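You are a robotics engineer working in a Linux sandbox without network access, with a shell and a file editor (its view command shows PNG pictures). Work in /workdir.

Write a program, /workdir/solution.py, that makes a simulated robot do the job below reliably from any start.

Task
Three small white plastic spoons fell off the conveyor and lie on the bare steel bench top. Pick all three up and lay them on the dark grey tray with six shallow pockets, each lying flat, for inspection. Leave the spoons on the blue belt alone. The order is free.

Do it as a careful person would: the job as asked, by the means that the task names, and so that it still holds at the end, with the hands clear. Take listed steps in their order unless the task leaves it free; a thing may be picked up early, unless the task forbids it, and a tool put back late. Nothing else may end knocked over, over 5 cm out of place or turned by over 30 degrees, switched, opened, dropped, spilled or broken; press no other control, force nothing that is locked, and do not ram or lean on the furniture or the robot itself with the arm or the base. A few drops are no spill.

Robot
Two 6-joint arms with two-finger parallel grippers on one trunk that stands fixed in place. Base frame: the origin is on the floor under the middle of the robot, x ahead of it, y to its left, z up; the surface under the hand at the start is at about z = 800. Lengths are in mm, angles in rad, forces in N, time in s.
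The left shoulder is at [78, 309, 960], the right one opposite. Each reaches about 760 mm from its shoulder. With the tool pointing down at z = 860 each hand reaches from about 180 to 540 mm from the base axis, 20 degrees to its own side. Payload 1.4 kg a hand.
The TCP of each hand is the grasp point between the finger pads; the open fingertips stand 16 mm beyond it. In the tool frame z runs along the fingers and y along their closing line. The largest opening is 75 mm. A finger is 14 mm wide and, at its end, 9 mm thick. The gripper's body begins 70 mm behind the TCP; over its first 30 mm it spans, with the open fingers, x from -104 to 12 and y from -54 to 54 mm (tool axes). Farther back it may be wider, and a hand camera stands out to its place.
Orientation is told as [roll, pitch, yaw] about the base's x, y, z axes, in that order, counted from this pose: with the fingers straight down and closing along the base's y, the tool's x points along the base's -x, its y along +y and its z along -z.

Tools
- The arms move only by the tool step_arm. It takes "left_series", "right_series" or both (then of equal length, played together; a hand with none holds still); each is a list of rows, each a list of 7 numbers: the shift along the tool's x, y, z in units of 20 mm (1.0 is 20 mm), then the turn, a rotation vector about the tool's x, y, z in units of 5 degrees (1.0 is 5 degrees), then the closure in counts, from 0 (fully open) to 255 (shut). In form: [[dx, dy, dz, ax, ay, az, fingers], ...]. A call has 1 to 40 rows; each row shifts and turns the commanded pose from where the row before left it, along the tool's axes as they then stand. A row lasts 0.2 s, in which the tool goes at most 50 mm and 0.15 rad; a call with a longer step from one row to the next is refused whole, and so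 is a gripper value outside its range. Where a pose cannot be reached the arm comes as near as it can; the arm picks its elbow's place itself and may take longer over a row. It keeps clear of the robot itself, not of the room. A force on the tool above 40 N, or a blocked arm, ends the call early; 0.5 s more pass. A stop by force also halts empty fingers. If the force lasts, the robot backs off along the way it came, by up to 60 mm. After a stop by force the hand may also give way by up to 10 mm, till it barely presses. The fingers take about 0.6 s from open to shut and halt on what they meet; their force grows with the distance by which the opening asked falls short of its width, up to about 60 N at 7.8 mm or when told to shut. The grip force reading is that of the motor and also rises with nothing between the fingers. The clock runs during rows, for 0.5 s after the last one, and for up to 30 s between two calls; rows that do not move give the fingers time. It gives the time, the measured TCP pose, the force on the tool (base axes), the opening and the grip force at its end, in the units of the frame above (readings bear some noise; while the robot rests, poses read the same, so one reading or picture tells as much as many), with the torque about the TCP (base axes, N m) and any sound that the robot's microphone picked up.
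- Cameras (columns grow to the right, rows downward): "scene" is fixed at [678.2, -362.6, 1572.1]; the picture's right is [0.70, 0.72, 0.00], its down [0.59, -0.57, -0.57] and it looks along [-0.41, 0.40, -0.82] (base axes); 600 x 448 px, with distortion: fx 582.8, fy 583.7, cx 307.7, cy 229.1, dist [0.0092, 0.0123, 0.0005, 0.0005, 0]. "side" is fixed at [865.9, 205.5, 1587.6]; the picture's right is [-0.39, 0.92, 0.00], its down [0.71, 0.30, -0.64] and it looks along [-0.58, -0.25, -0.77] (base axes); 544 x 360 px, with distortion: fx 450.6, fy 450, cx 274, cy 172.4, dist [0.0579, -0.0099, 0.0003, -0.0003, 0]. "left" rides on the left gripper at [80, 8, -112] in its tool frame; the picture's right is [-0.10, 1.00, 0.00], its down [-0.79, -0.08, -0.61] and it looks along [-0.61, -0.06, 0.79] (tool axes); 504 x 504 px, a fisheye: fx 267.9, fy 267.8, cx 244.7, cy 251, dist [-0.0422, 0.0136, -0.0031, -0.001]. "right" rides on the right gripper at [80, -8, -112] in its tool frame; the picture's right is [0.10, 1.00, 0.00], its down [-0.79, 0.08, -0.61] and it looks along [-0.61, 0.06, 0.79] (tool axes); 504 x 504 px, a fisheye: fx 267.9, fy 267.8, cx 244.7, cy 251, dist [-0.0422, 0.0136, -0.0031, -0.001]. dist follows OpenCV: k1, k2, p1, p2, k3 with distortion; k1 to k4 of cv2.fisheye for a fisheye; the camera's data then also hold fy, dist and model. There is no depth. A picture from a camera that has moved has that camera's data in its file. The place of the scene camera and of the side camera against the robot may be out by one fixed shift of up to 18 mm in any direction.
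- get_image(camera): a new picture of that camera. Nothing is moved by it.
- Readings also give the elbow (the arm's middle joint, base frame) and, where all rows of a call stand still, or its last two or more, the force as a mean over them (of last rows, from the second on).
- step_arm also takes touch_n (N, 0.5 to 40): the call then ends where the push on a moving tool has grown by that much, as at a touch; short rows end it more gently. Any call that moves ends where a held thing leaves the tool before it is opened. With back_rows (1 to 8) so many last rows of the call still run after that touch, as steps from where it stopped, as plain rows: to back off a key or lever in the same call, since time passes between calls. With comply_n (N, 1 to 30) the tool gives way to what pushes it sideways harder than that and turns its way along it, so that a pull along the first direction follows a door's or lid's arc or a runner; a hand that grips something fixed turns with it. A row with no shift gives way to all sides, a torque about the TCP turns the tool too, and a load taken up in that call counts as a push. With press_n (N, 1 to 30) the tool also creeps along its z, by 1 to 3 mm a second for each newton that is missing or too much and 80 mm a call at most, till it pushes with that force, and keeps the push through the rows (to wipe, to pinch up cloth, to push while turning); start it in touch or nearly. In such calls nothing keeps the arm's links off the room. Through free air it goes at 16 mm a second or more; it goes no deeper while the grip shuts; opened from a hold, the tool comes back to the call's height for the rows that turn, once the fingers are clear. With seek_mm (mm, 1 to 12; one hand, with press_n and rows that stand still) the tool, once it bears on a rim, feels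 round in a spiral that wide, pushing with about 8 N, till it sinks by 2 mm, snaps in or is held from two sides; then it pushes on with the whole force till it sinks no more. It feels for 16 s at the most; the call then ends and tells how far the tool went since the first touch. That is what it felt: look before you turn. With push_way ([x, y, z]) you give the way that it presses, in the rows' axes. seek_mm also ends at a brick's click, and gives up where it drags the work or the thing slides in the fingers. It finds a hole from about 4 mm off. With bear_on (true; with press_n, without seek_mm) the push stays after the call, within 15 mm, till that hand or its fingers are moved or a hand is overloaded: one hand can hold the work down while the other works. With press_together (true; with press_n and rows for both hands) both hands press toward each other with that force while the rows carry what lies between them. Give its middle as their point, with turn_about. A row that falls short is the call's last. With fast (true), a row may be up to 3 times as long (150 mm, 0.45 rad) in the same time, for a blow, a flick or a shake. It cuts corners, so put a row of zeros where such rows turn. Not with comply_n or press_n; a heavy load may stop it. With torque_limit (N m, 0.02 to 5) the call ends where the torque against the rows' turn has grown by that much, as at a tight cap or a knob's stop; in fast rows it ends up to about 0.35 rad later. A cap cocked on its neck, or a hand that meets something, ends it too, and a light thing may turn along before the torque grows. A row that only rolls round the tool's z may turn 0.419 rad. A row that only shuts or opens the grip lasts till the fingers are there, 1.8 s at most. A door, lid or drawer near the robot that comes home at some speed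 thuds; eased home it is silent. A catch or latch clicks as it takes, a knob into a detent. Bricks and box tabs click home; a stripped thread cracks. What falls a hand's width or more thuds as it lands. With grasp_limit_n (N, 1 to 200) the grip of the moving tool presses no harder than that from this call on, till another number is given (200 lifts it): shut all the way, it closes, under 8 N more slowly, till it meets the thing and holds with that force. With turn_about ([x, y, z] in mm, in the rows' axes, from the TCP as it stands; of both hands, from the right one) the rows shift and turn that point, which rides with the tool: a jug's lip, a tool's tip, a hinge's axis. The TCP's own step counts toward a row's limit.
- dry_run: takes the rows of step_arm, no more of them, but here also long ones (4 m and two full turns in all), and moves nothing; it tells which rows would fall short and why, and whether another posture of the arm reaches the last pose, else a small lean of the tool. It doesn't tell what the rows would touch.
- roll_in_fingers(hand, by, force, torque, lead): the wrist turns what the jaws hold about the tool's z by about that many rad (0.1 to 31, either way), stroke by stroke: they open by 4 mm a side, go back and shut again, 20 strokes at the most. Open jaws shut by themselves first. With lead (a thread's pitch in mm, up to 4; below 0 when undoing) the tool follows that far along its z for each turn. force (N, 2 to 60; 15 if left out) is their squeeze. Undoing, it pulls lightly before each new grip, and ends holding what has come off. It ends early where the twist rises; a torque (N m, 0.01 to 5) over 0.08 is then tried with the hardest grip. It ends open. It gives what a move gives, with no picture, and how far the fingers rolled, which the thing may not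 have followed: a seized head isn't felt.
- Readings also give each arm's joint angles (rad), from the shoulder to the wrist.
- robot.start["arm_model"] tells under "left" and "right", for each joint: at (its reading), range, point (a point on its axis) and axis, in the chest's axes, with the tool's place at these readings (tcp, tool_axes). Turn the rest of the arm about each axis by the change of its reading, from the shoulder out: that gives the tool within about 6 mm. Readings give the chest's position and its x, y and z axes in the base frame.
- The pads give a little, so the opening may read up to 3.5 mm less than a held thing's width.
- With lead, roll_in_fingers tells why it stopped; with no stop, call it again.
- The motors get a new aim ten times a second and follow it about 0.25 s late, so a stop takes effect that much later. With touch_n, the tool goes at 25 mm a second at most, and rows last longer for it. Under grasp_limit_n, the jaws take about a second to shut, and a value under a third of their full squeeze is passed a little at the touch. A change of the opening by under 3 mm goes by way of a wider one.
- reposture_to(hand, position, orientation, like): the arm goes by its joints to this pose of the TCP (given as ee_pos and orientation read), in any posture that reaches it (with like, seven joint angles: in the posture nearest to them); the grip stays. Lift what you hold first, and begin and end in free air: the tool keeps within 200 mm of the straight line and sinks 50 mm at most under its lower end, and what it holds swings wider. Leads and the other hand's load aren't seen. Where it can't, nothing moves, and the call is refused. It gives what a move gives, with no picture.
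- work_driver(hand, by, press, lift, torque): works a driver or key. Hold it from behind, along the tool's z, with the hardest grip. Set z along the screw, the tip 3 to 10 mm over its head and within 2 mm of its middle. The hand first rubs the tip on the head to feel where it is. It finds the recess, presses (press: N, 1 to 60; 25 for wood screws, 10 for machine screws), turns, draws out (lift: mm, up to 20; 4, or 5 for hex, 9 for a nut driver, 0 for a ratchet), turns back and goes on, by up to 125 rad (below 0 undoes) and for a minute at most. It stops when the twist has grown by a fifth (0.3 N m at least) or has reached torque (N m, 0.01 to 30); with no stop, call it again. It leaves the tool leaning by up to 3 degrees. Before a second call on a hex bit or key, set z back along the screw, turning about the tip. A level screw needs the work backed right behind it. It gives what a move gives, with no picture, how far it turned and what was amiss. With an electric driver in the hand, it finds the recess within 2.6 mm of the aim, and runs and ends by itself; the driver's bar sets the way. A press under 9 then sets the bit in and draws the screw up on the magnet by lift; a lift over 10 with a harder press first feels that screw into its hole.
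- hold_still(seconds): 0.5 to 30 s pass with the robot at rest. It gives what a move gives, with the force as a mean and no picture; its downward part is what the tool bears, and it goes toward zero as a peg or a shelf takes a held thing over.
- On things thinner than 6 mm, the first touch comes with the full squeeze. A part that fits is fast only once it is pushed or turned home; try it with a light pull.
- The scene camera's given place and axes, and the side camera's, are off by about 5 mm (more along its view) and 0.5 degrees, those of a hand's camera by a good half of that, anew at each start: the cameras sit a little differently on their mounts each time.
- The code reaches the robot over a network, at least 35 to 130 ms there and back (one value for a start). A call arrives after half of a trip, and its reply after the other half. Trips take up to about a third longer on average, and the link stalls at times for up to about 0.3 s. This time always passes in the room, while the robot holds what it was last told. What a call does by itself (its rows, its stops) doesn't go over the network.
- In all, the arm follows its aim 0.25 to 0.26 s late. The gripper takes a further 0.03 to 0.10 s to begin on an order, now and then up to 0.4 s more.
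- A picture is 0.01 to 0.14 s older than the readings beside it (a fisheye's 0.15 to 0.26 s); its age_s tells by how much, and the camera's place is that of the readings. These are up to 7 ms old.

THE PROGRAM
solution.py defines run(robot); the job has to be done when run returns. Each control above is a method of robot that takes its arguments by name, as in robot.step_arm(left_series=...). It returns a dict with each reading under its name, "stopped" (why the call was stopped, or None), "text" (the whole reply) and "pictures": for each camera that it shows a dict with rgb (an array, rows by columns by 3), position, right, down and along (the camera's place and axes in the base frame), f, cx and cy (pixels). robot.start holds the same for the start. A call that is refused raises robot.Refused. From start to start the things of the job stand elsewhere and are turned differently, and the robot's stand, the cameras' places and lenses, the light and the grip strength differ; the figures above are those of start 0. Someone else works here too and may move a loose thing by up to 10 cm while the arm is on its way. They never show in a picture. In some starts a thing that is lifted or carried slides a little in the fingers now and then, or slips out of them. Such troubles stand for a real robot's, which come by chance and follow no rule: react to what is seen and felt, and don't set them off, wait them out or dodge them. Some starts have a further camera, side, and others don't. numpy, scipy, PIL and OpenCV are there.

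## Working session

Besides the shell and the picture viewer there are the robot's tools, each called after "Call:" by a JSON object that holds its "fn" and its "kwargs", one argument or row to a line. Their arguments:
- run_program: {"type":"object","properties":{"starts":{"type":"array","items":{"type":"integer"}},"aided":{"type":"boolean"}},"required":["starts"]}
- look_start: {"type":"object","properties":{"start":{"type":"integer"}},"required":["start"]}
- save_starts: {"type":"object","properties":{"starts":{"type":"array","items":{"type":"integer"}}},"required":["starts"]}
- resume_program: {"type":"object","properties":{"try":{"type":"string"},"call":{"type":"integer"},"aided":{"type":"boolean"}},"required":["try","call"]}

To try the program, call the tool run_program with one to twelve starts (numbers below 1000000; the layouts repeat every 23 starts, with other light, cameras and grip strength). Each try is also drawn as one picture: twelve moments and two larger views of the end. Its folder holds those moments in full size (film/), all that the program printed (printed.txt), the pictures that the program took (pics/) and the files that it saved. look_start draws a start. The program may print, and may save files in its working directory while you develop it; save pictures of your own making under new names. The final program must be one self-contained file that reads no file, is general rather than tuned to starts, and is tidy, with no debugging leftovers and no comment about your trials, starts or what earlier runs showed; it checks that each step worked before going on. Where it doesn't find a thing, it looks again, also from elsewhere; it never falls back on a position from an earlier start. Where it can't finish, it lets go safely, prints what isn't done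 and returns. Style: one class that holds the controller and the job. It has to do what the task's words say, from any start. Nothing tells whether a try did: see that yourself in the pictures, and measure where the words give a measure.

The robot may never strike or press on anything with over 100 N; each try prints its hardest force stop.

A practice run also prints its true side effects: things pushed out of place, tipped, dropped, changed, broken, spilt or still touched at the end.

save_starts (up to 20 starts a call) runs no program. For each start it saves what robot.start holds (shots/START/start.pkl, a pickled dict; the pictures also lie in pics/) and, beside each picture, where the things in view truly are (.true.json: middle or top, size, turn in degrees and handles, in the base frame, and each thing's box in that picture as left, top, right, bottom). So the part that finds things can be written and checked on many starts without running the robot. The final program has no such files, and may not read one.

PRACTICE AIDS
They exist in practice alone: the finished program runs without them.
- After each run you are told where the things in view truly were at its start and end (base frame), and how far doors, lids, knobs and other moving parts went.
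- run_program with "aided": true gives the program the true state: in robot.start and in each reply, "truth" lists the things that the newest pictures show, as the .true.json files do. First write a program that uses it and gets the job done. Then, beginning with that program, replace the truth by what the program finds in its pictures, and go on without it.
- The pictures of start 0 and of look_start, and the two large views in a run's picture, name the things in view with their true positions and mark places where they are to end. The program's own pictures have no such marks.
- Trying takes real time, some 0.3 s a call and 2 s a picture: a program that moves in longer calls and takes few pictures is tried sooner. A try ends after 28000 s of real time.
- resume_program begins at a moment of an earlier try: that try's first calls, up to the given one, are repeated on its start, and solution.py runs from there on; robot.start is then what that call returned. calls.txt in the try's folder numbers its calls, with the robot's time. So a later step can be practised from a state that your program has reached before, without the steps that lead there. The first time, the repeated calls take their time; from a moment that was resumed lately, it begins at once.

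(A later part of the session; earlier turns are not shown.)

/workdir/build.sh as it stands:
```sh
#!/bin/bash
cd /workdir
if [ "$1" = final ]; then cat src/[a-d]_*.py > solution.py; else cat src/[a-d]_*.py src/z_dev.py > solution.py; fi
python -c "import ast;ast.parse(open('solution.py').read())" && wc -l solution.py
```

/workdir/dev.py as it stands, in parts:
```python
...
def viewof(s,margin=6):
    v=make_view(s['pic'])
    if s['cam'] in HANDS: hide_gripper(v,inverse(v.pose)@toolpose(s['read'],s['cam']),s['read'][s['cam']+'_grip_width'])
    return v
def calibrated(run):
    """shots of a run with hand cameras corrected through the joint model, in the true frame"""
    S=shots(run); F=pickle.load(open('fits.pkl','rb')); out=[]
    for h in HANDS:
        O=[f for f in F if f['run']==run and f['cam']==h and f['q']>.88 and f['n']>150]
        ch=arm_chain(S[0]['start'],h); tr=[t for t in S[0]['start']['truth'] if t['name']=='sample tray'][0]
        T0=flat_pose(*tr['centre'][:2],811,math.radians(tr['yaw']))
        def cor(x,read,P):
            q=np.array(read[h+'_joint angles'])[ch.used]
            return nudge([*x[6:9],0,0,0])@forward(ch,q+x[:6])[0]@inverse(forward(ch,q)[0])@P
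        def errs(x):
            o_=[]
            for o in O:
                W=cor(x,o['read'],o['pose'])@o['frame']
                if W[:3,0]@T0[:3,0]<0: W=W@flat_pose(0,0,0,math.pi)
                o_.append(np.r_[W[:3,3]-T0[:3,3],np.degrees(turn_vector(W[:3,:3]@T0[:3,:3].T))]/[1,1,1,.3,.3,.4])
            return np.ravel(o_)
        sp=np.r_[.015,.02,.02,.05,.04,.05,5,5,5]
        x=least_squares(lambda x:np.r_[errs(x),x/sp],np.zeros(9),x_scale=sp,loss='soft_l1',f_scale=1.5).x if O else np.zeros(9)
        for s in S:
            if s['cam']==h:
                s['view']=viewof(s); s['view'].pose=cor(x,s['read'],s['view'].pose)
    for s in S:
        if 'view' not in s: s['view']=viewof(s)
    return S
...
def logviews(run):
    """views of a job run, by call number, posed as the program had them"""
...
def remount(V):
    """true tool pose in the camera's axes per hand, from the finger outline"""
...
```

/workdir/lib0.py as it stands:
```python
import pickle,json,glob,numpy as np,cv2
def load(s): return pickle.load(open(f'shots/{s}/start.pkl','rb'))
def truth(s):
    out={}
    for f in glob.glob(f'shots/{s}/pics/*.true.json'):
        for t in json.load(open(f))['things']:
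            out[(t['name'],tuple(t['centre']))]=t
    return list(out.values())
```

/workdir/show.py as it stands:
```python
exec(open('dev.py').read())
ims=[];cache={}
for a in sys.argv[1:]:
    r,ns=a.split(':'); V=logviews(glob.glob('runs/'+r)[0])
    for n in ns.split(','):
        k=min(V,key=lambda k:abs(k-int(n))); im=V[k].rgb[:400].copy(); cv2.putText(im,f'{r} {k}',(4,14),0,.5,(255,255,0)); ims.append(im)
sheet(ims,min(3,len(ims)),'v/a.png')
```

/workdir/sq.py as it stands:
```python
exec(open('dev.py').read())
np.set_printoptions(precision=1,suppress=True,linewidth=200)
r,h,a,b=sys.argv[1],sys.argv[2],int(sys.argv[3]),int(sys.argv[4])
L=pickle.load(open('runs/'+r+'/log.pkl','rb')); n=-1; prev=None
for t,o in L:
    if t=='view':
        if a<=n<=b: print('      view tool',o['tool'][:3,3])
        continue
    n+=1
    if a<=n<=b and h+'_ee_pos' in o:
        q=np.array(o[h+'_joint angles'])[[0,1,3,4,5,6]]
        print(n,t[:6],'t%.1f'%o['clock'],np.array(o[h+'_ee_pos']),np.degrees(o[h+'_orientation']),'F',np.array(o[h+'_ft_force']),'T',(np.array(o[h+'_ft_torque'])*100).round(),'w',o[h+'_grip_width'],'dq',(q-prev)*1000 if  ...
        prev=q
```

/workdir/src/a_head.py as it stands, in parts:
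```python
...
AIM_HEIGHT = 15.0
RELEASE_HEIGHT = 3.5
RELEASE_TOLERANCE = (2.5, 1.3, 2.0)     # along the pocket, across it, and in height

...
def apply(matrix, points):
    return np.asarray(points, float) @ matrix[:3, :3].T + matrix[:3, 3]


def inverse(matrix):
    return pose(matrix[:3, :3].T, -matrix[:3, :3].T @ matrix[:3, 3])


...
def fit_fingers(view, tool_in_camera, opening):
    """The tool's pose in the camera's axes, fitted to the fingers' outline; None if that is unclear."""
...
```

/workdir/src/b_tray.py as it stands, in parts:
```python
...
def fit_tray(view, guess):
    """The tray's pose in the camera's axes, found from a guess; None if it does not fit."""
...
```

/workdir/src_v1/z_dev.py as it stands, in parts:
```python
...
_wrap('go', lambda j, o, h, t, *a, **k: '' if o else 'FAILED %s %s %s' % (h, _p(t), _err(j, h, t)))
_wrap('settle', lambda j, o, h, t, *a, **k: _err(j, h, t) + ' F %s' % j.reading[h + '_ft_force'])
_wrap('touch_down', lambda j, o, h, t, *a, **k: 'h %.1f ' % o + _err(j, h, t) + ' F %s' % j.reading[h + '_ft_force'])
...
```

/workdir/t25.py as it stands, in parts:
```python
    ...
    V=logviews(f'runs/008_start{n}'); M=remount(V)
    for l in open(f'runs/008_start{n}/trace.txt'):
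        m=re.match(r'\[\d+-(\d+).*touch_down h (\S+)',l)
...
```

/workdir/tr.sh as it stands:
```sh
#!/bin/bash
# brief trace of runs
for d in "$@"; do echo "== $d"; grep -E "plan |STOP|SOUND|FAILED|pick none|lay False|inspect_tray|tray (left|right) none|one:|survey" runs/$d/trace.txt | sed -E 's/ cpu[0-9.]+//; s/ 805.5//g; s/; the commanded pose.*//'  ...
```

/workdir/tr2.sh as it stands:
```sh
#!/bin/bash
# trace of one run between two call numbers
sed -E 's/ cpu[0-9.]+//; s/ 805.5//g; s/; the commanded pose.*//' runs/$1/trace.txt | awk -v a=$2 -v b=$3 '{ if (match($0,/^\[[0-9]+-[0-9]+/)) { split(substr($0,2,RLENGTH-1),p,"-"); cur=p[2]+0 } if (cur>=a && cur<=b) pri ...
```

```bash
cd /workdir && ./tr2.sh 009_start8 60 71; python sq.py 009_start8 left 61 73 | cut -c1-170; ./tr2.sh 009_start8 103 150; python sq.py 009_start8 right 106 124 | cut -c1-170; ./tr2.sh 009_start3 140 152; python sq.py 009_start3 right 141 152 | cut -c1-170; python show.py 009_start8:70,116,140 009_start3:74,150 009_start0:122
```

```text
[58-60 t93] set_fingers left 0 -> 25.1 f 11.6 at (399.9 84.7 819.6 -124)
[42-60 t93] pick [ 2.4  0.  10.2]
     match 0.77 (217.3 35.4 841.8 -108) moved (-1.4 -0.3 -0.0 -4)
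[65-65 t98] measure_tray left q0.93 n258 d161 (261.5 65.3 812.1 77) tilt [-0.   0.1]
[65-68 t102] settle [-0.6  0.5  0.2] [ 0.1 -0.1  0.2] deg F [1.4, -3.2, 2.5]
     match 0.89 (214.9 33.4 820.9 -103) moved (0.1 0.1 0.0 0)
[70-70 t103] measure_tray left q0.94 n234 d143 (261.6 65.7 811.6 77) tilt [-0.  0.]
[70-71 t104] set_fingers left 40.0 -> 40.1 f 0.1 at (214.1 30.4 831.0 -99)
[60-71 t104] lay True
61 step_a t94.1 [407.3  85.8 844.2] [   1.8   -0.2 -120.9] F [-1.4  0.9 -3.3] T [-5. -7. -4.] w 25.1 dq 
62 step_a t96.1 [222.4  33.3 851. ] [   1.2    0.1 -100.1] F [ 3.7 -5.9 -0.3] T [ 5. -1. -5.] w 25.1 dq [ 457. -218.  307.  -68.   17.  820.]
63 hold_s t97.1 [221.8  33.2 850.9] [   1.2    0.1 -100.2] F [ 2.  -4.  -0.7] T [-3.  4. -3.] w 25.1 dq [2. 0. 0. 0. 2. 0.]
64 hold_s t98.2 [221.7  33.2 850.9] [   1.2    0.1 -100.2] F [ 3.2 -3.2 -0.1] T [-1.  1. -1.] w 25.1 dq [0. 0. 0. 0. 0. 0.]
      view tool [216.5  31.8 852. ]
66 step_a t100.3 [219.   34.4 832.9] [  0.7   1.3 -95.5] F [-1.4  1.   1.4] T [2. 4. 2.] w 25.1 dq [ -2.  54.   7. -37.   3.  80.]
67 step_a t101.0 [220.6  28.5 831.4] [  1.1   0.  -94.9] F [-0.5  2.1  1.5] T [ 5. -1. -2.] w 25.1 dq [  0.   2.   0. -24.  -6.  11.]
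68 step_a t101.8 [220.9  29.9 830.6] [  1.1   0.2 -95.4] F [ 1.4 -3.2  2.5] T [ 4. 10.  3.] w 25.1 dq [  0.   0.   4.  -2.   3. -11.]
69 hold_s t102.8 [220.9  29.9 830.6] [  1.1   0.2 -95.4] F [ 1.3 -2.3  2.4] T [ 7.  4. -1.] w 25.1 dq [0. 0. 0. 0. 0. 2.]
      view tool [214.3  29.9 831.1]
71 step_a t104.5 [221.1  30.3 830.8] [  1.2   0.4 -95.5] F [-0.2 -1.4  1.1] T [ 2.  1. -1.] w 40.1 dq [ 0.  0.  0.  2.  2. -2.]
72 step_a t106.1 [222.9  30.1 897.1] [  1.7  -0.1 -95.5] F [ 2.2 -5.4 -0.9] T [6. 5. 1.] w 40.1 dq [  -3. -106. -138.  234.    3.   -3.]
73 step_a t108.3 [293.3  35.4 923.5] [  0.5   0.4 -45.1] F [-8.2  6.9 -2.6] T [-2. -7. -6.] w 40.1 dq [-269.  174. -356.  204.  -15.  611.]
[101-103 t148] set_fingers right 0 -> 24.9 f 10.2 at (293.7 -204.1 814.7 -67)
[83-103 t148] pick [-0.7 -0.  10.2]
     match 0.79 (225.2 109.4 840.7 -102) moved (-1.2 0.4 0.0 2)
[107-107 t156] measure_tray right q0.92 n241 d158 (252.2 67.8 812.2 76) tilt [ 0.2 -0.1]
[107-114 t162] settle [ 0.2  1.  -0.2] [0.1 0.  0. ] deg F [-1.3, -4.6, 2.7]
     match 0.81 (221.9 106.3 821.4 -105) moved (0.4 -0.2 -0.0 -1)
[116-116 t163] measure_tray right q0.94 n232 d144 (252.1 68.7 811.6 76) tilt [ 0.2 -0.2]
[116-122 t168] settle [ 0.2  1.7 -0.3] [-0.2  0.2 -0. ] deg F [0.8, -2.2, 3.5]
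     match 0.82 (222.5 107.1 821.0 -104) moved (-0.3 0.4 0.0 0)
[124-124 t169] measure_tray right q0.94 n234 d144 (252.6 69.7 811.3 76) tilt [ 0.1 -0.3]
[124-130 t175] settle [ 0.7  2.  -0.6] [-0.8 -0.  -0.2] deg F [0.9, 2.9, 3.9]
     match 0.82 (221.9 107.6 820.9 -104) moved (-0.1 0.0 0.0 0)
[132-132 t176] measure_tray right q0.93 n231 d143 (251.9 70.7 811.4 76) tilt [0.3 0.1]
[132-138 t181] settle [ 0.2  1.9 -0.3] [-1.2  0.4  0.2] deg F [1.1, 4.9, 5.6]
     match 0.80 (221.9 109.1 820.7 -104) moved (-0.3 0.0 0.0 0)
[140-140 t182] measure_tray right q0.93 n232 d143 (252.0 72.0 811.3 76) tilt [ 0.1 -0.1]
[140-146 t188] settle [-2.4 -7.3 -0.6] [-3.   1.3 -0.1] deg F [2.2, 3.1, 6.9]
     match 0.81 (224.2 119.5 820.9 -105) moved (0.3 -0.4 -0.0 -0)
[148-148 t189] measure_tray right q0.93 n232 d143 (254.6 82.9 811.2 76) tilt [ 0.1 -0.2]
     match 0.67 (226.0 124.9 846.5 -102) moved (-0.3 0.8 0.0 2)
106 hold_s t155.5 [228.2 123.3 852.2] [ 1.9 -4.7 81.4] F [-1.2 -6.3 -1.2] T [ 1. -5.  0.] w 24.9 dq 
      view tool [224.7 107.4 850.9]
108 step_a t157.3 [225.  121.  836.3] [ 1.8 -4.1 79.6] F [3.5 5.6 1.8] T [-3.  6.  6.] w 24.9 dq [  3.   7.  52. -49.   7.  35.]
109 step_a t158.1 [224.4 120.5 833.6] [ 2.  -4.1 79.5] F [2.5 2.3 3.3] T [-1.  2.  7.] w 24.9 dq [  0.  -2.  13. -12.  -3.   2.]
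110 step_a t158.9 [224.3 120.3 833.4] [ 2.  -4.  79.5] F [-0.8 -3.   1.9] T [ 2. -7.  4.] w 24.9 dq [0. 2. 0. 2. 0. 0.]
111 step_a t159.6 [224.4 120.7 833.7] [ 1.8 -4.2 79.3] F [1.9 2.1 2.8] T [-2.  3.  2.] w 24.9 dq [ 0. -3.  5. -7.  1.  3.]
112 step_a t160.4 [224.4 120.7 833.4] [ 1.9 -4.2 79.4] F [-0.2 -5.1  1.2] T [ 0. -6. -5.] w 24.9 dq [ 0.  0. -2.  0.  0.  0.]
113 step_a t161.4 [224.2 120.8 833.3] [ 1.8 -4.3 79.4] F [-1.2 -7.1  2.8] T [-2. -2.  4.] w 24.9 dq [ 2.  0.  4. -2.  0.  0.]
114 step_a t162.1 [224.4 120.8 833.4] [ 1.9 -4.3 79.4] F [-1.3 -4.6  2.7] T [-11.  -6.  -6.] w 24.9 dq [-2. -2.  0.  0.  0.  0.]
115 hold_s t163.2 [224.4 120.8 833.4] [ 1.8 -4.3 79.4] F [-0.5 -3.5  2.9] T [-3. -7. -5.] w 24.9 dq [0. 0. 0. 0. 0. 0.]
      view tool [221.6 104.7 831.6]
117 step_a t164.4 [224.3 120.8 833.4] [ 1.8 -4.3 80. ] F [-1.3 -3.3  2. ] T [-10.  -6.  -3.] w 24.9 dq [ 2.  2.  0.  0.  0. -9.]
118 step_a t165.2 [224.4 121.1 833.4] [ 1.9 -4.4 80.3] F [-1.4 -6.2  2.5] T [ -7.  -6. -12.] w 24.9 dq [ 0.  0.  0.  0. -1. -7.]
119 step_a t165.9 [224.3 121.5 833.4] [ 1.9 -4.5 80.6] F [-1.3 -6.3  1.6] T [-17.  -4. -11.] w 24.9 dq [ 2. -2.  0. -2.  0. -5.]
120 step_a t166.7 [224.1 121.7 833.4] [ 1.8 -4.6 80.6] F [ 0.9 -2.2  4.4] T [-13.   3.  -7.] w 24.9 dq [ 0. -2.  3. -3.  0.  2.]
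121 step_a t167.4 [224.3 121.9 833.4] [ 1.8 -4.7 80.6] F [2.8 3.8 5.8] T [-19.  -6.  -9.] w 24.9 dq [ 0. -2.  2. -4.  0.  0.]
122 step_a t168.2 [224.2 121.9 833.2] [ 1.8 -4.7 80.6] F [ 0.8 -2.2  3.5] T [-16.  -5.  -9.] w 24.9 dq [0. 2. 0. 2. 0. 0.]
123 hold_s t169.2 [224.2 121.9 833.3] [ 1.8 -4.7 80.6] F [ 0.2 -2.6  4.1] T [-19.  -4.  -8.] w 24.9 dq [ 0.  0.  0. -2.  0.  0.]
      view tool [221.7 105.2 831.1]
[142-142 t183] measure_tray right q0.97 n263 d156 (321.1 -80.0 810.7 -173) tilt [-0.1 -0.3]
[142-148 t189] settle [ 0.3  0.2 -0.1] [ 0.  -0.1 -0.1] deg F [1.7, 0.4, 2.0]
     match 0.86 (361.4 -75.3 819.7 9) moved (0.2 0.2 0.0 3)
[150-150 t190] measure_tray right q0.95 n229 d134 (320.3 -80.4 811.0 -174) tilt [ 0.  -0.3]
[150-151 t192] set_fingers right 40.0 -> 39.8 f 0.0 at (364.1 -74.8 829.9 11)
[138-151 t192] lay True
141 hold_s t183.0 [371.2 -59.3 852. ] [ 1.9 -7.9  8.4] F [-3.  -4.   0.1] T [ 7. -4.  5.] w 25.0 dq 
      view tool [364.6 -78.1 852.4]
143 step_a t185.1 [371.7 -56.7 832. ] [ 1.1 -7.8 12.8] F [ 0.7 -0.6  1.8] T [-4.  7. -1.] w 24.9 dq [ 11.  46.  13. -50.   3. -63.]
144 step_a t185.9 [371.4 -53.4 829.4] [ 1.2 -8.2 13.3] F [ 0.1 -0.9  1.5] T [0. 7. 1.] w 24.9 dq [  7.   5.   1. -14.   0.  -3.]
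145 step_a t186.7 [372.1 -54.5 829.3] [ 1.2 -8.1 13.2] F [1.  0.1 3. ] T [-5. 10.  1.] w 25.0 dq [-2.  0.  2.  0.  0.  0.]
146 step_a t187.5 [371.6 -53.4 829.3] [ 1.2 -8.1 13.2] F [2.6 0.8 3.5] T [ 5. 15.  3.] w 24.9 dq [2. 0. 0. 0. 0. 0.]
147 step_a t188.2 [371.6 -53.3 829.4] [ 1.2 -8.2 13.3] F [4.7 1.6 2.7] T [ 5. 17.  1.] w 24.9 dq [ 0.  0.  0. -2.  0.  2.]
148 step_a t189.0 [370.8 -54.6 829.3] [ 1.2 -8.  13.2] F [1.7 0.4 2. ] T [ 7. -3.  1.] w 24.9 dq [ 0. -2.  4.  3.  0. -2.]
149 hold_s t190.1 [370.4 -54.6 829.2] [ 1.2 -7.9 13.3] F [-0.2 -1.5  2.1] T [ 8. -7.  3.] w 24.9 dq [0. 0. 0. 0. 0. 0.]
      view tool [364.  -74.5 829.9]
151 step_a t192.1 [370.6 -54.5 829.3] [ 1.1 -8.  13.3] F [3.1 1.9 3.3] T [2. 9. 1.] w 39.8 dq [0. 0. 0. 0. 0. 0.]
152 step_a t193.8 [369.7 -55.7 894.8] [ 0.8 -7.7 13.4] F [ 2.   0.1 -1.5] T [ 4. -3.  0.] w 39.8 dq [   1.  -75. -152.  234.    4.    0.]
```

View /workdir/v/a.png

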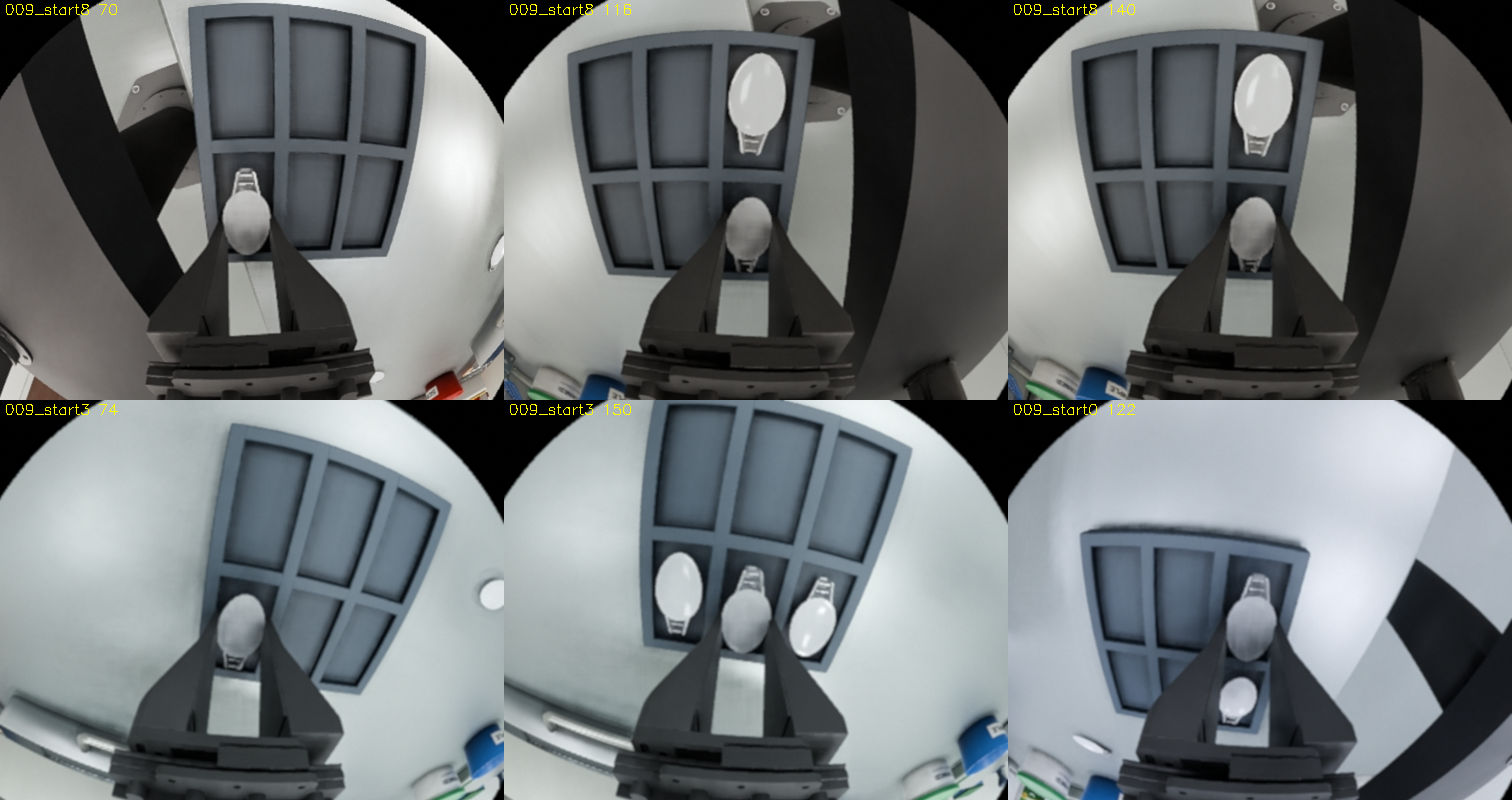

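```bash
cd /workdir && cat > t29.py <<'EOF'
exec(open('dev.py').read())
import re
np.set_printoptions(precision=1,suppress=True,linewidth=200)
for run in sorted(glob.glob('runs/'+sys.argv[1])):
    V=logviews(run); M=remount(V); K=sorted(V)
    tp=lambda v:next(((*t['centre'][:2],) for t in v.truth or [] if t['name']=='sample tray'),None)
    for l in open(run+'/trace.txt'):
        m=re.match(r'\[(\d+)-(\d+).*set_fingers (\w+) (\S+) ',l)
        if not m or int(m[1]) not in V: continue
        k=int(m[1]); v=V[k]
        if v.tooltrue[2,3]>838: continue
        f=fit_tray(v,v.tray0)
        if not f or np.linalg.norm(f.frame[:3,3])>215: continue
        T=inverse(f.frame)@M[v.hand]; tips=apply(T,[(x,y,16) for x in(-6,6) for y in(-15,15)])[:,2]
        w=v.read[v.hand+'_grip_width']; g=fit_fingers(v,M[v.hand],w)
        nx=V[K[min(K.index(k)+1,len(K)-1)]]
        print(run[5:],k,v.hand,'close' if m[4]=='0' else 'open ','d%.0f'%np.linalg.norm(f.frame[:3,3]),'tips',tips+(11 if m[4]=='0' else 0),'refit',None if g is None else (inverse(M[v.hand])@g)[:3,3],'tray moved',None if None in(tp(v),tp(nx)) else np.subtract(tp(nx),tp(v)),'Fz',v.read[v.hand+'_ft_force'][2])
EOF
python t29.py '009*'
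```

```text
009_start0 88 right open  d141 tips [3.1 3.2 2.9 3. ] refit None tray moved [0. 0.] Fz -0.3
009_start0 122 right open  d170 tips [3.  2.9 2.8 2.7] refit None tray moved [-7. -2.] Fz 1.7
009_start0 183 left open  d179 tips [6.9 6.7 3.7 3.5] refit [-0.3 -0.1  1.1] tray moved [1. 0.] Fz 0.9
009_start16 76 left open  d182 tips [9.9 9.1 4.4 3.6] refit [-0.4 -0.1  0.9] tray moved [0. 1.] Fz -0.1
009_start16 143 right open  d187 tips [2.9 1.8 2.6 1.5] refit None tray moved [-1.  3.] Fz 1.5
009_start16 179 right open  d181 tips [3.2 3.6 2.8 3.3] refit None tray moved [0. 0.] Fz -0.1
009_start3 74 right open  d148 tips [3.5 2.9 3.2 2.6] refit None tray moved [-1.  4.] Fz -0.4
009_start3 115 left open  d137 tips [2.9 3.1 2.4 2.5] refit [ 0.7  0.  -1.3] tray moved [0. 0.] Fz 0.7
009_start3 150 right open  d134 tips [3.7 3.2 3.1 2.7] refit None tray moved [-2.  6.] Fz 2.1
009_start5 76 right open  d179 tips [4.5 3.9 4.3 3.7] refit None tray moved [0. 0.] Fz 1.1
009_start5 109 left open  d188 tips [3.3 3.5 3.  3.2] refit None tray moved [0. 0.] Fz 1.9
009_start5 140 left open  d182 tips [4.4 4.3 4.1 4. ] refit None tray moved [0. 0.] Fz 0.7
009_start6 69 right open  d144 tips [4.9 4.4 4.8 4.3] refit [-0.1  0.  -0. ] tray moved [0. 0.] Fz 1.8
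009_start6 114 right open  d139 tips [4.1 4.3 4.  4.2] refit None tray moved [0. 0.] Fz -0.2
009_start6 137 left close d195 tips [3.  2.3 2.6 1.9] refit [-0.1 -0.   0. ] tray moved [0. 0.] Fz 2.3
009_start6 147 left open  d143 tips [2.6 2.3 2.2 1.9] refit [0.  0.  0.2] tray moved [4. 1.] Fz 2.3
009_start8 70 left open  d143 tips [3.1 3.4 3.  3.3] refit [-0.7 -0.1  1.3] tray moved [-7.  1.] Fz 2.4
009_start8 231 right open  d174 tips [4.  3.8 3.8 3.6] refit None tray moved [0. 0.] Fz -0.7
009_start8 266 left close d149 tips [3.6 3.1 3.4 2.9] refit [-0.4 -0.   0.7] tray moved [0. 0.] Fz -0.9
009_start8 277 left open  d150 tips [3.7 3.3 3.3 2.9] refit None tray moved [0. 0.] Fz 1.3
```

```bash
cd /workdir && sed -i 's/^RELEASE_HEIGHT = 3.5/RELEASE_HEIGHT = 6.0/; s/^RELEASE_TOLERANCE = (2.5, 1.3, 2.0)/RELEASE_TOLERANCE = (2.5, 1.3, 1.6)/' src/a_head.py && ./build.sh
```

```text
1114 solution.py
```

Call:
{"fn": "run_program", "kwargs": {
  "starts": [1,2,4,7,9,10,11,12],
  "aided": true
}}

```text
start 1: the program ran to its end; ended at 231 s after 168 calls; force stops 0; side effects: none; picture: runs/010_start1/film.png
truly, at the start (base frame, mm): plastic spoon middle [303.0, 42.0, 803.0], turned -76.0 degrees; sample tray middle [457.0, 80.0, 805.0], turned 174.0 degrees; plastic spoon middle [402.0, -186.0, 803.0], turned 151.0 degrees; plastic spoon middle [294.0, -184.0, 803.0], turned 162.0 degrees; sample cup middle [560.0, 300.0, 828.0], turned -90.0 degrees; catch tray middle [654.0, -171.0, 825.0], turned -90.0 degrees; measuring wheel middle [715.0, -6.0, 932.0], turned to -0.0 degrees (shut 0.0, open 360.0); tare key middle [547.0, 407.0, 836.0], slid to -0.0 (shut 0.0, open 2.0); encoder arm middle [731.0, 31.0, 929.0], turned to -0.0 degrees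 (shut 0.0, open 100.0); tub lid middle [685.0, 305.0, 856.0], turned -90.0 degrees; batch tub middle [685.0, 305.0, 829.0], turned -90.0 degrees
truly, at the end (base frame, mm): plastic spoon middle [423.0, 124.0, 808.0], turned -7.0 degrees; sample tray middle [457.0, 80.0, 805.0], turned 174.0 degrees; plastic spoon middle [418.0, 46.0, 808.0], turned 175.0 degrees; plastic spoon middle [496.0, 116.0, 808.0], turned 176.0 degrees; tare key middle [547.0, 407.0, 836.0], slid to -0.0 (shut 0.0, open 2.0); sample cup middle [560.0, 300.0, 828.0], turned -90.0 degrees; scrap cup middle [575.0, -485.0, 828.0], turned -90.0 degrees; bench scale middle [615.0, 450.0, 821.0], turned -90.0 degrees; start button middle [572.0, -605.0, 874.0], slid to -0.0 (shut 0.0, open 4.0); tub lid middle [685.0, 305.0, 856.0], turned -90.0 degrees
truly, parts that move: measuring wheel turns from 0 (shut) to 360 (open) degrees: -0 at the start, -0 to -0 on the way, -0 at the end; tare key slides from 0 (shut) to 2 (open) mm: -0 at the start, -0 to -0 on the way, -0 at the end; encoder arm turns from 0 (shut) to 100 (open) degrees: -0 at the start, -0 to -0 on the way, -0 at the end; start button slides from 0 (shut) to 4 (open) mm: -0 at the start, -0 to -0 on the way, -0 at the end
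Done: all three spoons lie flat in pockets of the tray.

start 2: the program ran to its end; ended at 513 s after 324 calls; force stops 1, the hardest at 44 N; side effects: none; picture: runs/010_start2/film.png
truly, at the start (base frame, mm): plastic spoon middle [426.0, 174.0, 803.0], turned -16.0 degrees; sample tray middle [404.0, 67.0, 805.0], turned 170.0 degrees; plastic spoon middle [466.0, -157.0, 803.0], turned -73.0 degrees; plastic spoon middle [342.0, -206.0, 803.0], turned -46.0 degrees; sample cup middle [535.0, 350.0, 828.0], turned -90.0 degrees; measuring wheel middle [665.0, 44.0, 932.0], turned to -0.0 degrees (shut 0.0, open 360.0); encoder arm middle [681.0, 81.0, 929.0], turned to -0.0 degrees (shut 0.0, open 100.0); tare key middle [522.0, 457.0, 836.0], slid to -0.0 (shut 0.0, open 2.0); catch tray middle [604.0, -121.0, 825.0], turned -90.0 degrees; tub lid middle [660.0, 355.0, 856.0], turned -90.0 degrees
truly, at the end (base frame, mm): plastic spoon middle [445.0, 99.0, 808.0], turned -9.0 degrees; sample tray middle [404.0, 67.0, 805.0], turned 170.0 degrees; plastic spoon middle [361.0, 36.0, 808.0], turned 170.0 degrees; plastic spoon middle [425.0, -15.0, 809.0], turned 18.0 degrees; sample cup middle [535.0, 350.0, 828.0], turned -90.0 degrees; tare key middle [522.0, 457.0, 836.0], slid to -0.0 (shut 0.0, open 2.0); scrap cup middle [525.0, -435.0, 828.0], turned -90.0 degrees; start button middle [522.0, -555.0, 874.0], slid to -0.0 (shut 0.0, open 4.0); bench scale middle [590.0, 500.0, 821.0], turned -90.0 degrees; stop button middle [522.0, -625.0, 874.0], slid to -0.0 (shut 0.0, open 4.0); speed dial middle [595.0, -555.0, 883.0], turned to 0.0 degrees (shut 0.0, open 120.0); tub lid middle [660.0, 355.0, 856.0], turned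 -90.0 degrees
truly, parts that move: measuring wheel turns from 0 (shut) to 360 (open) degrees: -0 at the start, -0 to -0 on the way, -0 at the end; encoder arm turns from 0 (shut) to 100 (open) degrees: -0 at the start, -0 to -0 on the way, -0 at the end; tare key slides from 0 (shut) to 2 (open) mm: -0 at the start, -0 to -0 on the way, -0 at the end; start button slides from 0 (shut) to 4 (open) mm: -0 at the start, -0 to -0 on the way, -0 at the end; stop button slides from 0 (shut) to 4 (open) mm: -0 at the start, -0 to -0 on the way, -0 at the end; speed dial turns from 0 (shut) to 120 (open) degrees: 0 at the start, 0 to 0 on the way, 0 at the end; direction switch turns from 0 (shut) to 60 (open) degrees: 0 at the start, 0 to 0 on the way, 0 at the end; pressure knob turns from 0 (shut) to 180 (open) degrees: 180 at the start, 180 to 180 on the way, 180 at the end
Not done: only 2 of 3 spoons were seen lying flat in pockets of the tray.

start 4: the program ran to its end; ended at 189 s after 145 calls; force stops 0; side effects: none; picture: runs/010_start4/film.png
truly, at the start (base frame, mm): plastic spoon middle [244.0, 74.0, 803.0], turned 175.0 degrees; sample tray middle [275.0, -75.0, 805.0], turned 179.0 degrees; plastic spoon middle [392.0, -174.0, 803.0], turned 179.0 degrees; plastic spoon middle [353.0, -318.0, 803.0], turned 174.0 degrees; scrap cup middle [525.0, -485.0, 828.0], turned -90.0 degrees; catch tray middle [604.0, -171.0, 825.0], turned -90.0 degrees; start button middle [522.0, -605.0, 874.0], slid to -0.0 (shut 0.0, open 4.0); measuring wheel middle [665.0, -6.0, 932.0], turned to -0.0 degrees (shut 0.0, open 360.0); scorched spoon middle [614.0, -506.0, 807.0], turned 86.0 degrees; sample cup middle [496.0, 300.0, 828.0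], turned -90.0 degrees; inspection dish middle [645.0, -475.0, 808.0], turned -90.0 degrees; encoder arm middle [681.0, 31.0, 929.0], turned to -0.0 degrees (shut 0.0, open 100.0); speed dial middle [595.0, -605.0, 883.0], turned to 0.0 degrees (shut 0.0, open 120.0); plastic spoon middle [717.0, -159.0, 903.0], turned -125.0 degrees; stop button middle [522.0, -675.0, 874.0], slid to -0.0 (shut 0.0, open 4.0)
truly, at the end (base frame, mm): plastic spoon middle [312.0, -38.0, 808.0], turned 178.0 degrees; sample tray middle [275.0, -75.0, 805.0], turned 179.0 degrees; plastic spoon middle [310.0, -115.0, 808.0], turned -179.0 degrees; plastic spoon middle [310.0, -76.0, 808.0], turned 180.0 degrees; tare key middle [483.0, 407.0, 836.0], slid to -0.0 (shut 0.0, open 2.0); sample cup middle [496.0, 300.0, 828.0], turned -90.0 degrees; scrap cup middle [525.0, -485.0, 828.0], turned -90.0 degrees; bench scale middle [551.0, 450.0, 821.0], turned -90.0 degrees; tub lid middle [621.0, 305.0, 856.0], turned -90.0 degrees; batch tub middle [621.0, 305.0, 829.0], turned -90.0 degrees; start button middle [522.0, -605.0, 874.0], slid to -0.0 (shut 0.0, open 4.0); batch card middle [501.0, 625.0, 801.0], turned -86.0 degrees; catch tray middle [604.0, -171.0, 825.0], turned -90.0 degrees; scorched spoon middle [614.0, -506.0, 807.0], turned 86.0 degrees
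truly, parts that move: start button slides from 0 (shut) to 4 (open) mm: -0 at the start, -0 to -0 on the way, -0 at the end; measuring wheel turns from 0 (shut) to 360 (open) degrees: -0 at the start, -0 to -0 on the way, -0 at the end; encoder arm turns from 0 (shut) to 100 (open) degrees: -0 at the start, -0 to -0 on the way, -0 at the end; speed dial turns from 0 (shut) to 120 (open) degrees: 0 at the start, 0 to 0 on the way, 0 at the end; stop button slides from 0 (shut) to 4 (open) mm: -0 at the start, -0 to -0 on the way, -0 at the end; tare key slides from 0 (shut) to 2 (open) mm: -0 at the start, -0 to -0 on the way, -0 at the end
Done: all three spoons lie flat in pockets of the tray.

start 7: the program ran to its end; ended at 257 s after 213 calls; force stops 0; side effects: none; picture: runs/010_start7/film.png
truly, at the start (base frame, mm): plastic spoon middle [383.0, 197.0, 803.0], turned -5.0 degrees; sample tray middle [416.0, -67.0, 805.0], turned -13.0 degrees; plastic spoon middle [481.0, -236.0, 803.0], turned -109.0 degrees; plastic spoon middle [279.0, -71.0, 803.0], turned -65.0 degrees; sample cup middle [491.0, 300.0, 828.0], turned -90.0 degrees; catch tray middle [654.0, -171.0, 825.0], turned -90.0 degrees; tare key middle [478.0, 407.0, 836.0], slid to -0.0 (shut 0.0, open 2.0); tub lid middle [616.0, 305.0, 856.0], turned -90.0 degrees; measuring wheel middle [715.0, -6.0, 932.0], turned to -0.0 degrees (shut 0.0, open 360.0)
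truly, at the end (base frame, mm): plastic spoon middle [390.0, -22.0, 808.0], turned -12.0 degrees; sample tray middle [416.0, -67.0, 805.0], turned -13.0 degrees; plastic spoon middle [443.0, -112.0, 808.0], turned 168.0 degrees; plastic spoon middle [373.0, -98.0, 808.0], turned 168.0 degrees; tare key middle [478.0, 407.0, 836.0], slid to -0.0 (shut 0.0, open 2.0); sample cup middle [491.0, 300.0, 828.0], turned -90.0 degrees; bench scale middle [546.0, 450.0, 821.0], turned -90.0 degrees; tub lid middle [616.0, 305.0, 856.0], turned -90.0 degrees; batch tub middle [616.0, 305.0, 829.0], turned -90.0 degrees; batch card middle [496.0, 625.0, 801.0], turned -86.0 degrees; start button middle [572.0, -605.0, 874.0], slid to -0.0 (shut 0.0, open 4.0)
truly, parts that move: tare key slides from 0 (shut) to 2 (open) mm: -0 at the start, -0 to -0 on the way, -0 at the end; measuring wheel turns from 0 (shut) to 360 (open) degrees: -0 at the start, -0 to -0 on the way, -0 at the end; start button slides from 0 (shut) to 4 (open) mm: -0 at the start, -0 to -0 on the way, -0 at the end; encoder arm turns from 0 (shut) to 100 (open) degrees: -0 at the start, -0 to -0 on the way, -0 at the end
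Done: all three spoons lie flat in pockets of the tray.

start 9: the program ran to its end; ended at 241 s after 169 calls; force stops 0; side effects: none; picture: runs/010_start9/film.png
truly, at the start (base frame, mm): plastic spoon middle [400.0, 232.0, 803.0], turned 168.0 degrees; sample tray middle [377.0, -71.0, 805.0], turned 88.0 degrees; plastic spoon middle [455.0, -257.0, 803.0], turned -62.0 degrees; plastic spoon middle [391.0, -315.0, 803.0], turned -61.0 degrees; scrap cup middle [625.0, -485.0, 828.0], turned -90.0 degrees; catch tray middle [704.0, -171.0, 825.0], turned -90.0 degrees; sample cup middle [591.0, 300.0, 828.0], turned -90.0 degrees
truly, at the end (base frame, mm): plastic spoon middle [339.0, -34.0, 808.0], turned 88.0 degrees; sample tray middle [377.0, -71.0, 805.0], turned 88.0 degrees; plastic spoon middle [378.0, -33.0, 808.0], turned 88.0 degrees; plastic spoon middle [417.0, -36.0, 808.0], turned 86.0 degrees; tare key middle [578.0, 407.0, 836.0], slid to -0.0 (shut 0.0, open 2.0); sample cup middle [591.0, 300.0, 828.0], turned -90.0 degrees; scrap cup middle [625.0, -485.0, 828.0], turned -90.0 degrees; bench scale middle [646.0, 450.0, 821.0], turned -90.0 degrees
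truly, parts that move: tare key slides from 0 (shut) to 2 (open) mm: -0 at the start, -0 to -0 on the way, -0 at the end; encoder arm turns from 0 (shut) to 100 (open) degrees: -0 at the start, -0 to -0 on the way, -0 at the end; measuring wheel turns from 0 (shut) to 360 (open) degrees: -0 at the start, -0 to -0 on the way, -0 at the end; start button slides from 0 (shut) to 4 (open) mm: -0 at the start, -0 to -0 on the way, -0 at the end; speed dial turns from 0 (shut) to 120 (open) degrees: 0 at the start, 0 to 0 on the way, 0 at the end; stop button slides from 0 (shut) to 4 (open) mm: -0 at the start, -0 to -0 on the way, -0 at the end; main switch turns from 0 (shut) to 90 (open) degrees: 90 at the start, 90 to 90 on the way, 90 at the end
Done: all three spoons lie flat in pockets of the tray.

start 10: the program ran to its end; ended at 202 s after 154 calls; force stops 0; side effects: none; picture: runs/010_start10/film.png
truly, at the start (base frame, mm): plastic spoon middle [422.0, 236.0, 803.0], turned 69.0 degrees; sample tray middle [363.0, 57.0, 805.0], turned 172.0 degrees; plastic spoon middle [358.0, -78.0, 803.0], turned 90.0 degrees; plastic spoon middle [343.0, -238.0, 803.0], turned 87.0 degrees; tare key middle [499.0, 457.0, 836.0], slid to -0.0 (shut 0.0, open 2.0); sample cup middle [512.0, 350.0, 828.0], turned -90.0 degrees; bench scale middle [567.0, 500.0, 821.0], turned -90.0 degrees; catch tray middle [654.0, -121.0, 825.0], turned -90.0 degrees; batch card middle [517.0, 675.0, 801.0], turned -86.0 degrees; measuring wheel middle [715.0, 44.0, 932.0], turned to -0.0 degrees (shut 0.0, open 360.0); tub lid middle [637.0, 355.0, 856.0], turned -90.0 degrees; batch tub middle [637.0, 355.0, 829.0], turned -90.0 degrees; scrap cup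 middle [575.0, -435.0, 828.0], turned -90.0 degrees
truly, at the end (base frame, mm): plastic spoon middle [404.0, 89.0, 808.0], turned -10.0 degrees; sample tray middle [363.0, 57.0, 805.0], turned 172.0 degrees; plastic spoon middle [322.0, 24.0, 808.0], turned -9.0 degrees; plastic spoon middle [393.0, 17.0, 808.0], turned -9.0 degrees; sample cup middle [512.0, 350.0, 828.0], turned -90.0 degrees; tare key middle [499.0, 457.0, 836.0], slid to -0.0 (shut 0.0, open 2.0); scrap cup middle [575.0, -435.0, 828.0], turned -90.0 degrees; bench scale middle [567.0, 500.0, 821.0], turned -90.0 degrees; start button middle [572.0, -555.0, 874.0], slid to -0.0 (shut 0.0, open 4.0); tub lid middle [637.0, 355.0, 856.0], turned -90.0 degrees; batch tub middle [637.0, 355.0, 829.0], turned -90.0 degrees
truly, parts that move: tare key slides from 0 (shut) to 2 (open) mm: -0 at the start, -0 to -0 on the way, -0 at the end; measuring wheel turns from 0 (shut) to 360 (open) degrees: -0 at the start, -0 to -0 on the way, -0 at the end; start button slides from 0 (shut) to 4 (open) mm: -0 at the start, -0 to -0 on the way, -0 at the end; encoder arm turns from 0 (shut) to 100 (open) degrees: -0 at the start, -0 to -0 on the way, -0 at the end; speed dial turns from 0 (shut) to 120 (open) degrees: 0 at the start, 0 to 0 on the way, 0 at the end; stop button slides from 0 (shut) to 4 (open) mm: -0 at the start, -0 to -0 on the way, -0 at the end
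Done: all three spoons lie flat in pockets of the tray.

start 11: the program ran to its end; ended at 194 s after 144 calls; force stops 0; side effects: none; picture: runs/010_start11/film.png
truly, at the start (base frame, mm): plastic spoon middle [410.0, 226.0, 803.0], turned -15.0 degrees; sample tray middle [398.0, 6.0, 805.0], turned 116.0 degrees; plastic spoon middle [321.0, -155.0, 803.0], turned 22.0 degrees; plastic spoon middle [322.0, -257.0, 803.0], turned -73.0 degrees; sample cup middle [490.0, 350.0, 828.0], turned -90.0 degrees; measuring wheel middle [715.0, 44.0, 932.0], turned to -0.0 degrees (shut 0.0, open 360.0); tub lid middle [615.0, 355.0, 856.0], turned -90.0 degrees; encoder arm middle [731.0, 81.0, 929.0], turned to -0.0 degrees (shut 0.0, open 100.0); tare key middle [477.0, 457.0, 836.0], slid to -0.0 (shut 0.0, open 2.0); batch tub middle [615.0, 355.0, 829.0], turned -90.0 degrees; scrap cup middle [575.0, -435.0, 828.0], turned -90.0 degrees; catch tray middle [654.0, -121.0, 825.0], turned -90.0 degrees
truly, at the end (base frame, mm): plastic spoon middle [417.0, 54.0, 808.0], turned -63.0 degrees; sample tray middle [398.0, 6.0, 805.0], turned 116.0 degrees; plastic spoon middle [382.0, 39.0, 808.0], turned 115.0 degrees; plastic spoon middle [347.0, 21.0, 808.0], turned 118.0 degrees; sample cup middle [490.0, 350.0, 828.0], turned -90.0 degrees; tare key middle [477.0, 457.0, 836.0], slid to -0.0 (shut 0.0, open 2.0); scrap cup middle [575.0, -435.0, 828.0], turned -90.0 degrees; bench scale middle [545.0, 500.0, 821.0], turned -90.0 degrees; tub lid middle [615.0, 355.0, 856.0], turned -90.0 degrees; batch tub middle [615.0, 355.0, 829.0], turned -90.0 degrees; start button middle [572.0, -555.0, 874.0], slid to -0.0 (shut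 0.0, open 4.0); stop button middle [572.0, -625.0, 874.0], slid to -0.0 (shut 0.0, open 4.0)
truly, parts that move: measuring wheel turns from 0 (shut) to 360 (open) degrees: -0 at the start, -0 to -0 on the way, -0 at the end; encoder arm turns from 0 (shut) to 100 (open) degrees: -0 at the start, -0 to -0 on the way, -0 at the end; tare key slides from 0 (shut) to 2 (open) mm: -0 at the start, -0 to -0 on the way, -0 at the end; start button slides from 0 (shut) to 4 (open) mm: -0 at the start, -0 to -0 on the way, -0 at the end; speed dial turns from 0 (shut) to 120 (open) degrees: 0 at the start, 0 to 0 on the way, 0 at the end; stop button slides from 0 (shut) to 4 (open) mm: -0 at the start, -0 to -0 on the way, -0 at the end
Done: all three spoons lie flat in pockets of the tray.

start 12: the program ran to its end; ended at 227 s after 180 calls; force stops 0; side effects: none; picture: runs/010_start12/film.png
truly, at the start (base frame, mm): plastic spoon middle [502.0, 173.0, 803.0], turned 58.0 degrees; sample tray middle [373.0, 40.0, 805.0], turned -2.0 degrees; plastic spoon middle [321.0, -105.0, 803.0], turned 56.0 degrees; plastic spoon middle [378.0, -223.0, 803.0], turned -161.0 degrees; tare key middle [503.0, 507.0, 836.0], slid to -0.0 (shut 0.0, open 2.0); sample cup middle [516.0, 400.0, 828.0], turned -90.0 degrees; scrap cup middle [575.0, -385.0, 828.0], turned -90.0 degrees; bench scale middle [571.0, 550.0, 821.0], turned -90.0 degrees; catch tray middle [654.0, -71.0, 825.0], turned -90.0 degrees; start button middle [572.0, -505.0, 874.0], slid to -0.0 (shut 0.0, open 4.0); tub lid middle [641.0, 405.0, 856.0], turned -90.0 degrees; batch tub middle [641.0, 405.0, 829.0], turned -90.0 degrees; batch card middle [521.0, 725.0,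 801.0], turned -86.0 degrees; scorched spoon middle [664.0, -406.0, 807.0], turned 86.0 degrees; inspection dish middle [695.0, -375.0, 808.0], turned -90.0 degrees; speed dial middle [645.0, -505.0, 883.0], turned to 0.0 degrees (shut 0.0, open 120.0)
truly, at the end (base frame, mm): plastic spoon middle [411.0, 77.0, 808.0], turned -3.0 degrees; sample tray middle [373.0, 40.0, 805.0], turned -2.0 degrees; plastic spoon middle [408.0, 0.0, 808.0], turned -2.0 degrees; plastic spoon middle [336.0, 3.0, 808.0], turned 177.0 degrees; sample cup middle [516.0, 400.0, 828.0], turned -90.0 degrees; tare key middle [503.0, 507.0, 836.0], slid to -0.0 (shut 0.0, open 2.0); scrap cup middle [575.0, -385.0, 828.0], turned -90.0 degrees; start button middle [572.0, -505.0, 874.0], slid to -0.0 (shut 0.0, open 4.0); tub lid middle [641.0, 405.0, 856.0], turned -90.0 degrees; stop button middle [572.0, -575.0, 874.0], slid to -0.0 (shut 0.0, open 4.0); bench scale middle [571.0, 550.0, 821.0], turned -90.0 degrees; batch tub middle [641.0, 405.0, 829.0], turned -90.0 degrees; speed dial middle [645.0, -505.0, 883.0], turned to 0.0 degrees (shut 0.0, open 120.0)
truly, parts that move: tare key slides from 0 (shut) to 2 (open) mm: -0 at the start, -0 to -0 on the way, -0 at the end; start button slides from 0 (shut) to 4 (open) mm: -0 at the start, -0 to -0 on the way, -0 at the end; speed dial turns from 0 (shut) to 120 (open) degrees: 0 at the start, 0 to 0 on the way, 0 at the end; stop button slides from 0 (shut) to 4 (open) mm: -0 at the start, -0 to -0 on the way, -0 at the end; measuring wheel turns from 0 (shut) to 360 (open) degrees: -0 at the start, -0 to -0 on the way, -0 at the end; encoder arm turns from 0 (shut) to 100 (open) degrees: -0 at the start, -0 to -0 on the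 way, -0 at the end; direction switch turns from 0 (shut) to 60 (open) degrees: 0 at the start, 0 to 0 on the way, 0 at the end; main switch turns from 0 (shut) to 90 (open) degrees: 90 at the start, 90 to 90 on the way, 90 at the end
Done: all three spoons lie flat in pockets of the tray.
```

```bash
cd /workdir && W=210 ./tr.sh 010_start2; W=120 ./tr.sh 010_start1 010_start7 010_start9 010_start12 | grep -E "==|STOP|none$|False|FAILED" | grep -v measure_tray
```

```text
== 010_start2
[0-45 t53] survey (445.8 175.5 -16)0.80/0 (487.9 -159.4 -72)0.81/0 (202.3 7.9 165)0.31/0 (364.7 -207.7 -45)0.72/0
[45-48 t71] inspect_tray True seated [] blocked [] (445.8 175.5 -16)0.80/0 (487.9 -159.4 -72)0.81/0 (202.3 7.9 165)0.31/0 (364.7 -207.7 -45)0.72/0
[48-48 t71] plan right (487.9 -159.4 -72) turned 180 lean 7 open 40 cost 0.99
[79-83 t117] inspect_tray True seated [5] blocked [5] (445.8 175.5 -16)0.80/0 (202.3 7.9 165)0.31/0 (364.7 -207.7 -45)0.72/0 (547.5 -187.0 -99)0.37/0
[83-83 t117] plan right (364.7 -207.7 -45) turned -0 lean 14 open 40 cost 1.01
   STOP 104 stopped in row 9 (right hand): the held thing left the tool
[102-106 t146] lay False
[113-116 t157] inspect_tray True seated [5] blocked [5] (445.8 175.5 -16)0.80/0 (202.3 7.9 165)0.31/0 (547.5 -187.0 -99)0.37/0 (450.5 -8.6 18)0.36/0
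[116-116 t157] plan left (445.8 175.5 -16) turned -0 lean 0 open 40 cost 0.01
[148-152 t200] inspect_tray True seated [5, 0] blocked [5, 0] (202.3 7.9 165)0.31/0 (547.5 -187.0 -99)0.37/0 (450.5 -8.6 18)0.36/0
[152-152 t200] plan none
[156-156 t210] plan none
[160-160 t217] plan none
[165-165 t229] plan none
[193-193 t265] measure_tray right none
[165-204 t280] survey (450.0 -7.9 18)0.43/1 (199.7 252.1 169)0.31/0 (201.6 -14.8 -166)0.34/0
[204-207 t296] inspect_tray True seated [5, 0] blocked [5, 0] (450.0 -7.9 18)0.43/1 (199.7 252.1 169)0.31/0 (201.6 -14.8 -166)0.34/0
[207-207 t296] plan none
[210-210 t302] plan none
[214-214 t310] plan none
[240-240 t345] measure_tray right none
[214-257 t370] survey (449.7 -4.0 -165)0.43/1 (524.8 460.5 94)0.31/0 (205.0 13.2 -157)0.30/0 (695.1 -331.8 92)0.30/0
[257-262 t391] inspect_tray True seated [5, 0] blocked [5, 0] (449.7 -4.0 -165)0.43/1 (524.8 460.5 94)0.31/0 (205.0 13.2 -157)0.30/0 (695.1 -331.8 92)0.30/0
[262-262 t391] plan none
[267-267 t402] plan none
[271-271 t407] plan none
[275-275 t416] plan none
   STOP 278 stopped in row 2 (right hand): the force on the tool passed its limit at 44 N (the readings are from after the stop)
[276-278 t427] go FAILED right (656.6 -329.8 910.8 -3) [122.4  -2.5 -11.4] [ -1.2 -26.9  -1.8] deg
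[281-281 t429] plan none
[290-290 t442] measure_tray left none
[303-303 t464] measure_tray right none
[306-306 t469] measure_tray right none
[281-312 t478] survey (449.7 -4.0 -165)0.43/1 (524.8 460.5 94)0.31/1 (695.1 -331.8 92)0.30/1 (569.4 461.8 -47)0.33/1 (201.9 100.9 165)0.32/0 (201.9 -100.3 172)0.32/0
[312-315 t490] inspect_tray True seated [5, 0] blocked [5, 0] (449.7 -4.0 -165)0.43/1 (524.8 460.5 94)0.31/1 (695.1 -331.8 92)0.30/1 (569.4 461.8 -47)0.33/1 (201.9 100.9 165)0.32/0 (201.9 -100.3 172)0.32/0
[315-315 t490] plan none
[319-319 t500] plan none
[323-323 t508] plan none
Not done: only 2 of 3 spoons were seen lying flat in pockets of the tray.
== 010_start1
== 010_start7
== 010_start9
[45-48 t80] pick none
== 010_start12
[83-92 t128] pick none
```

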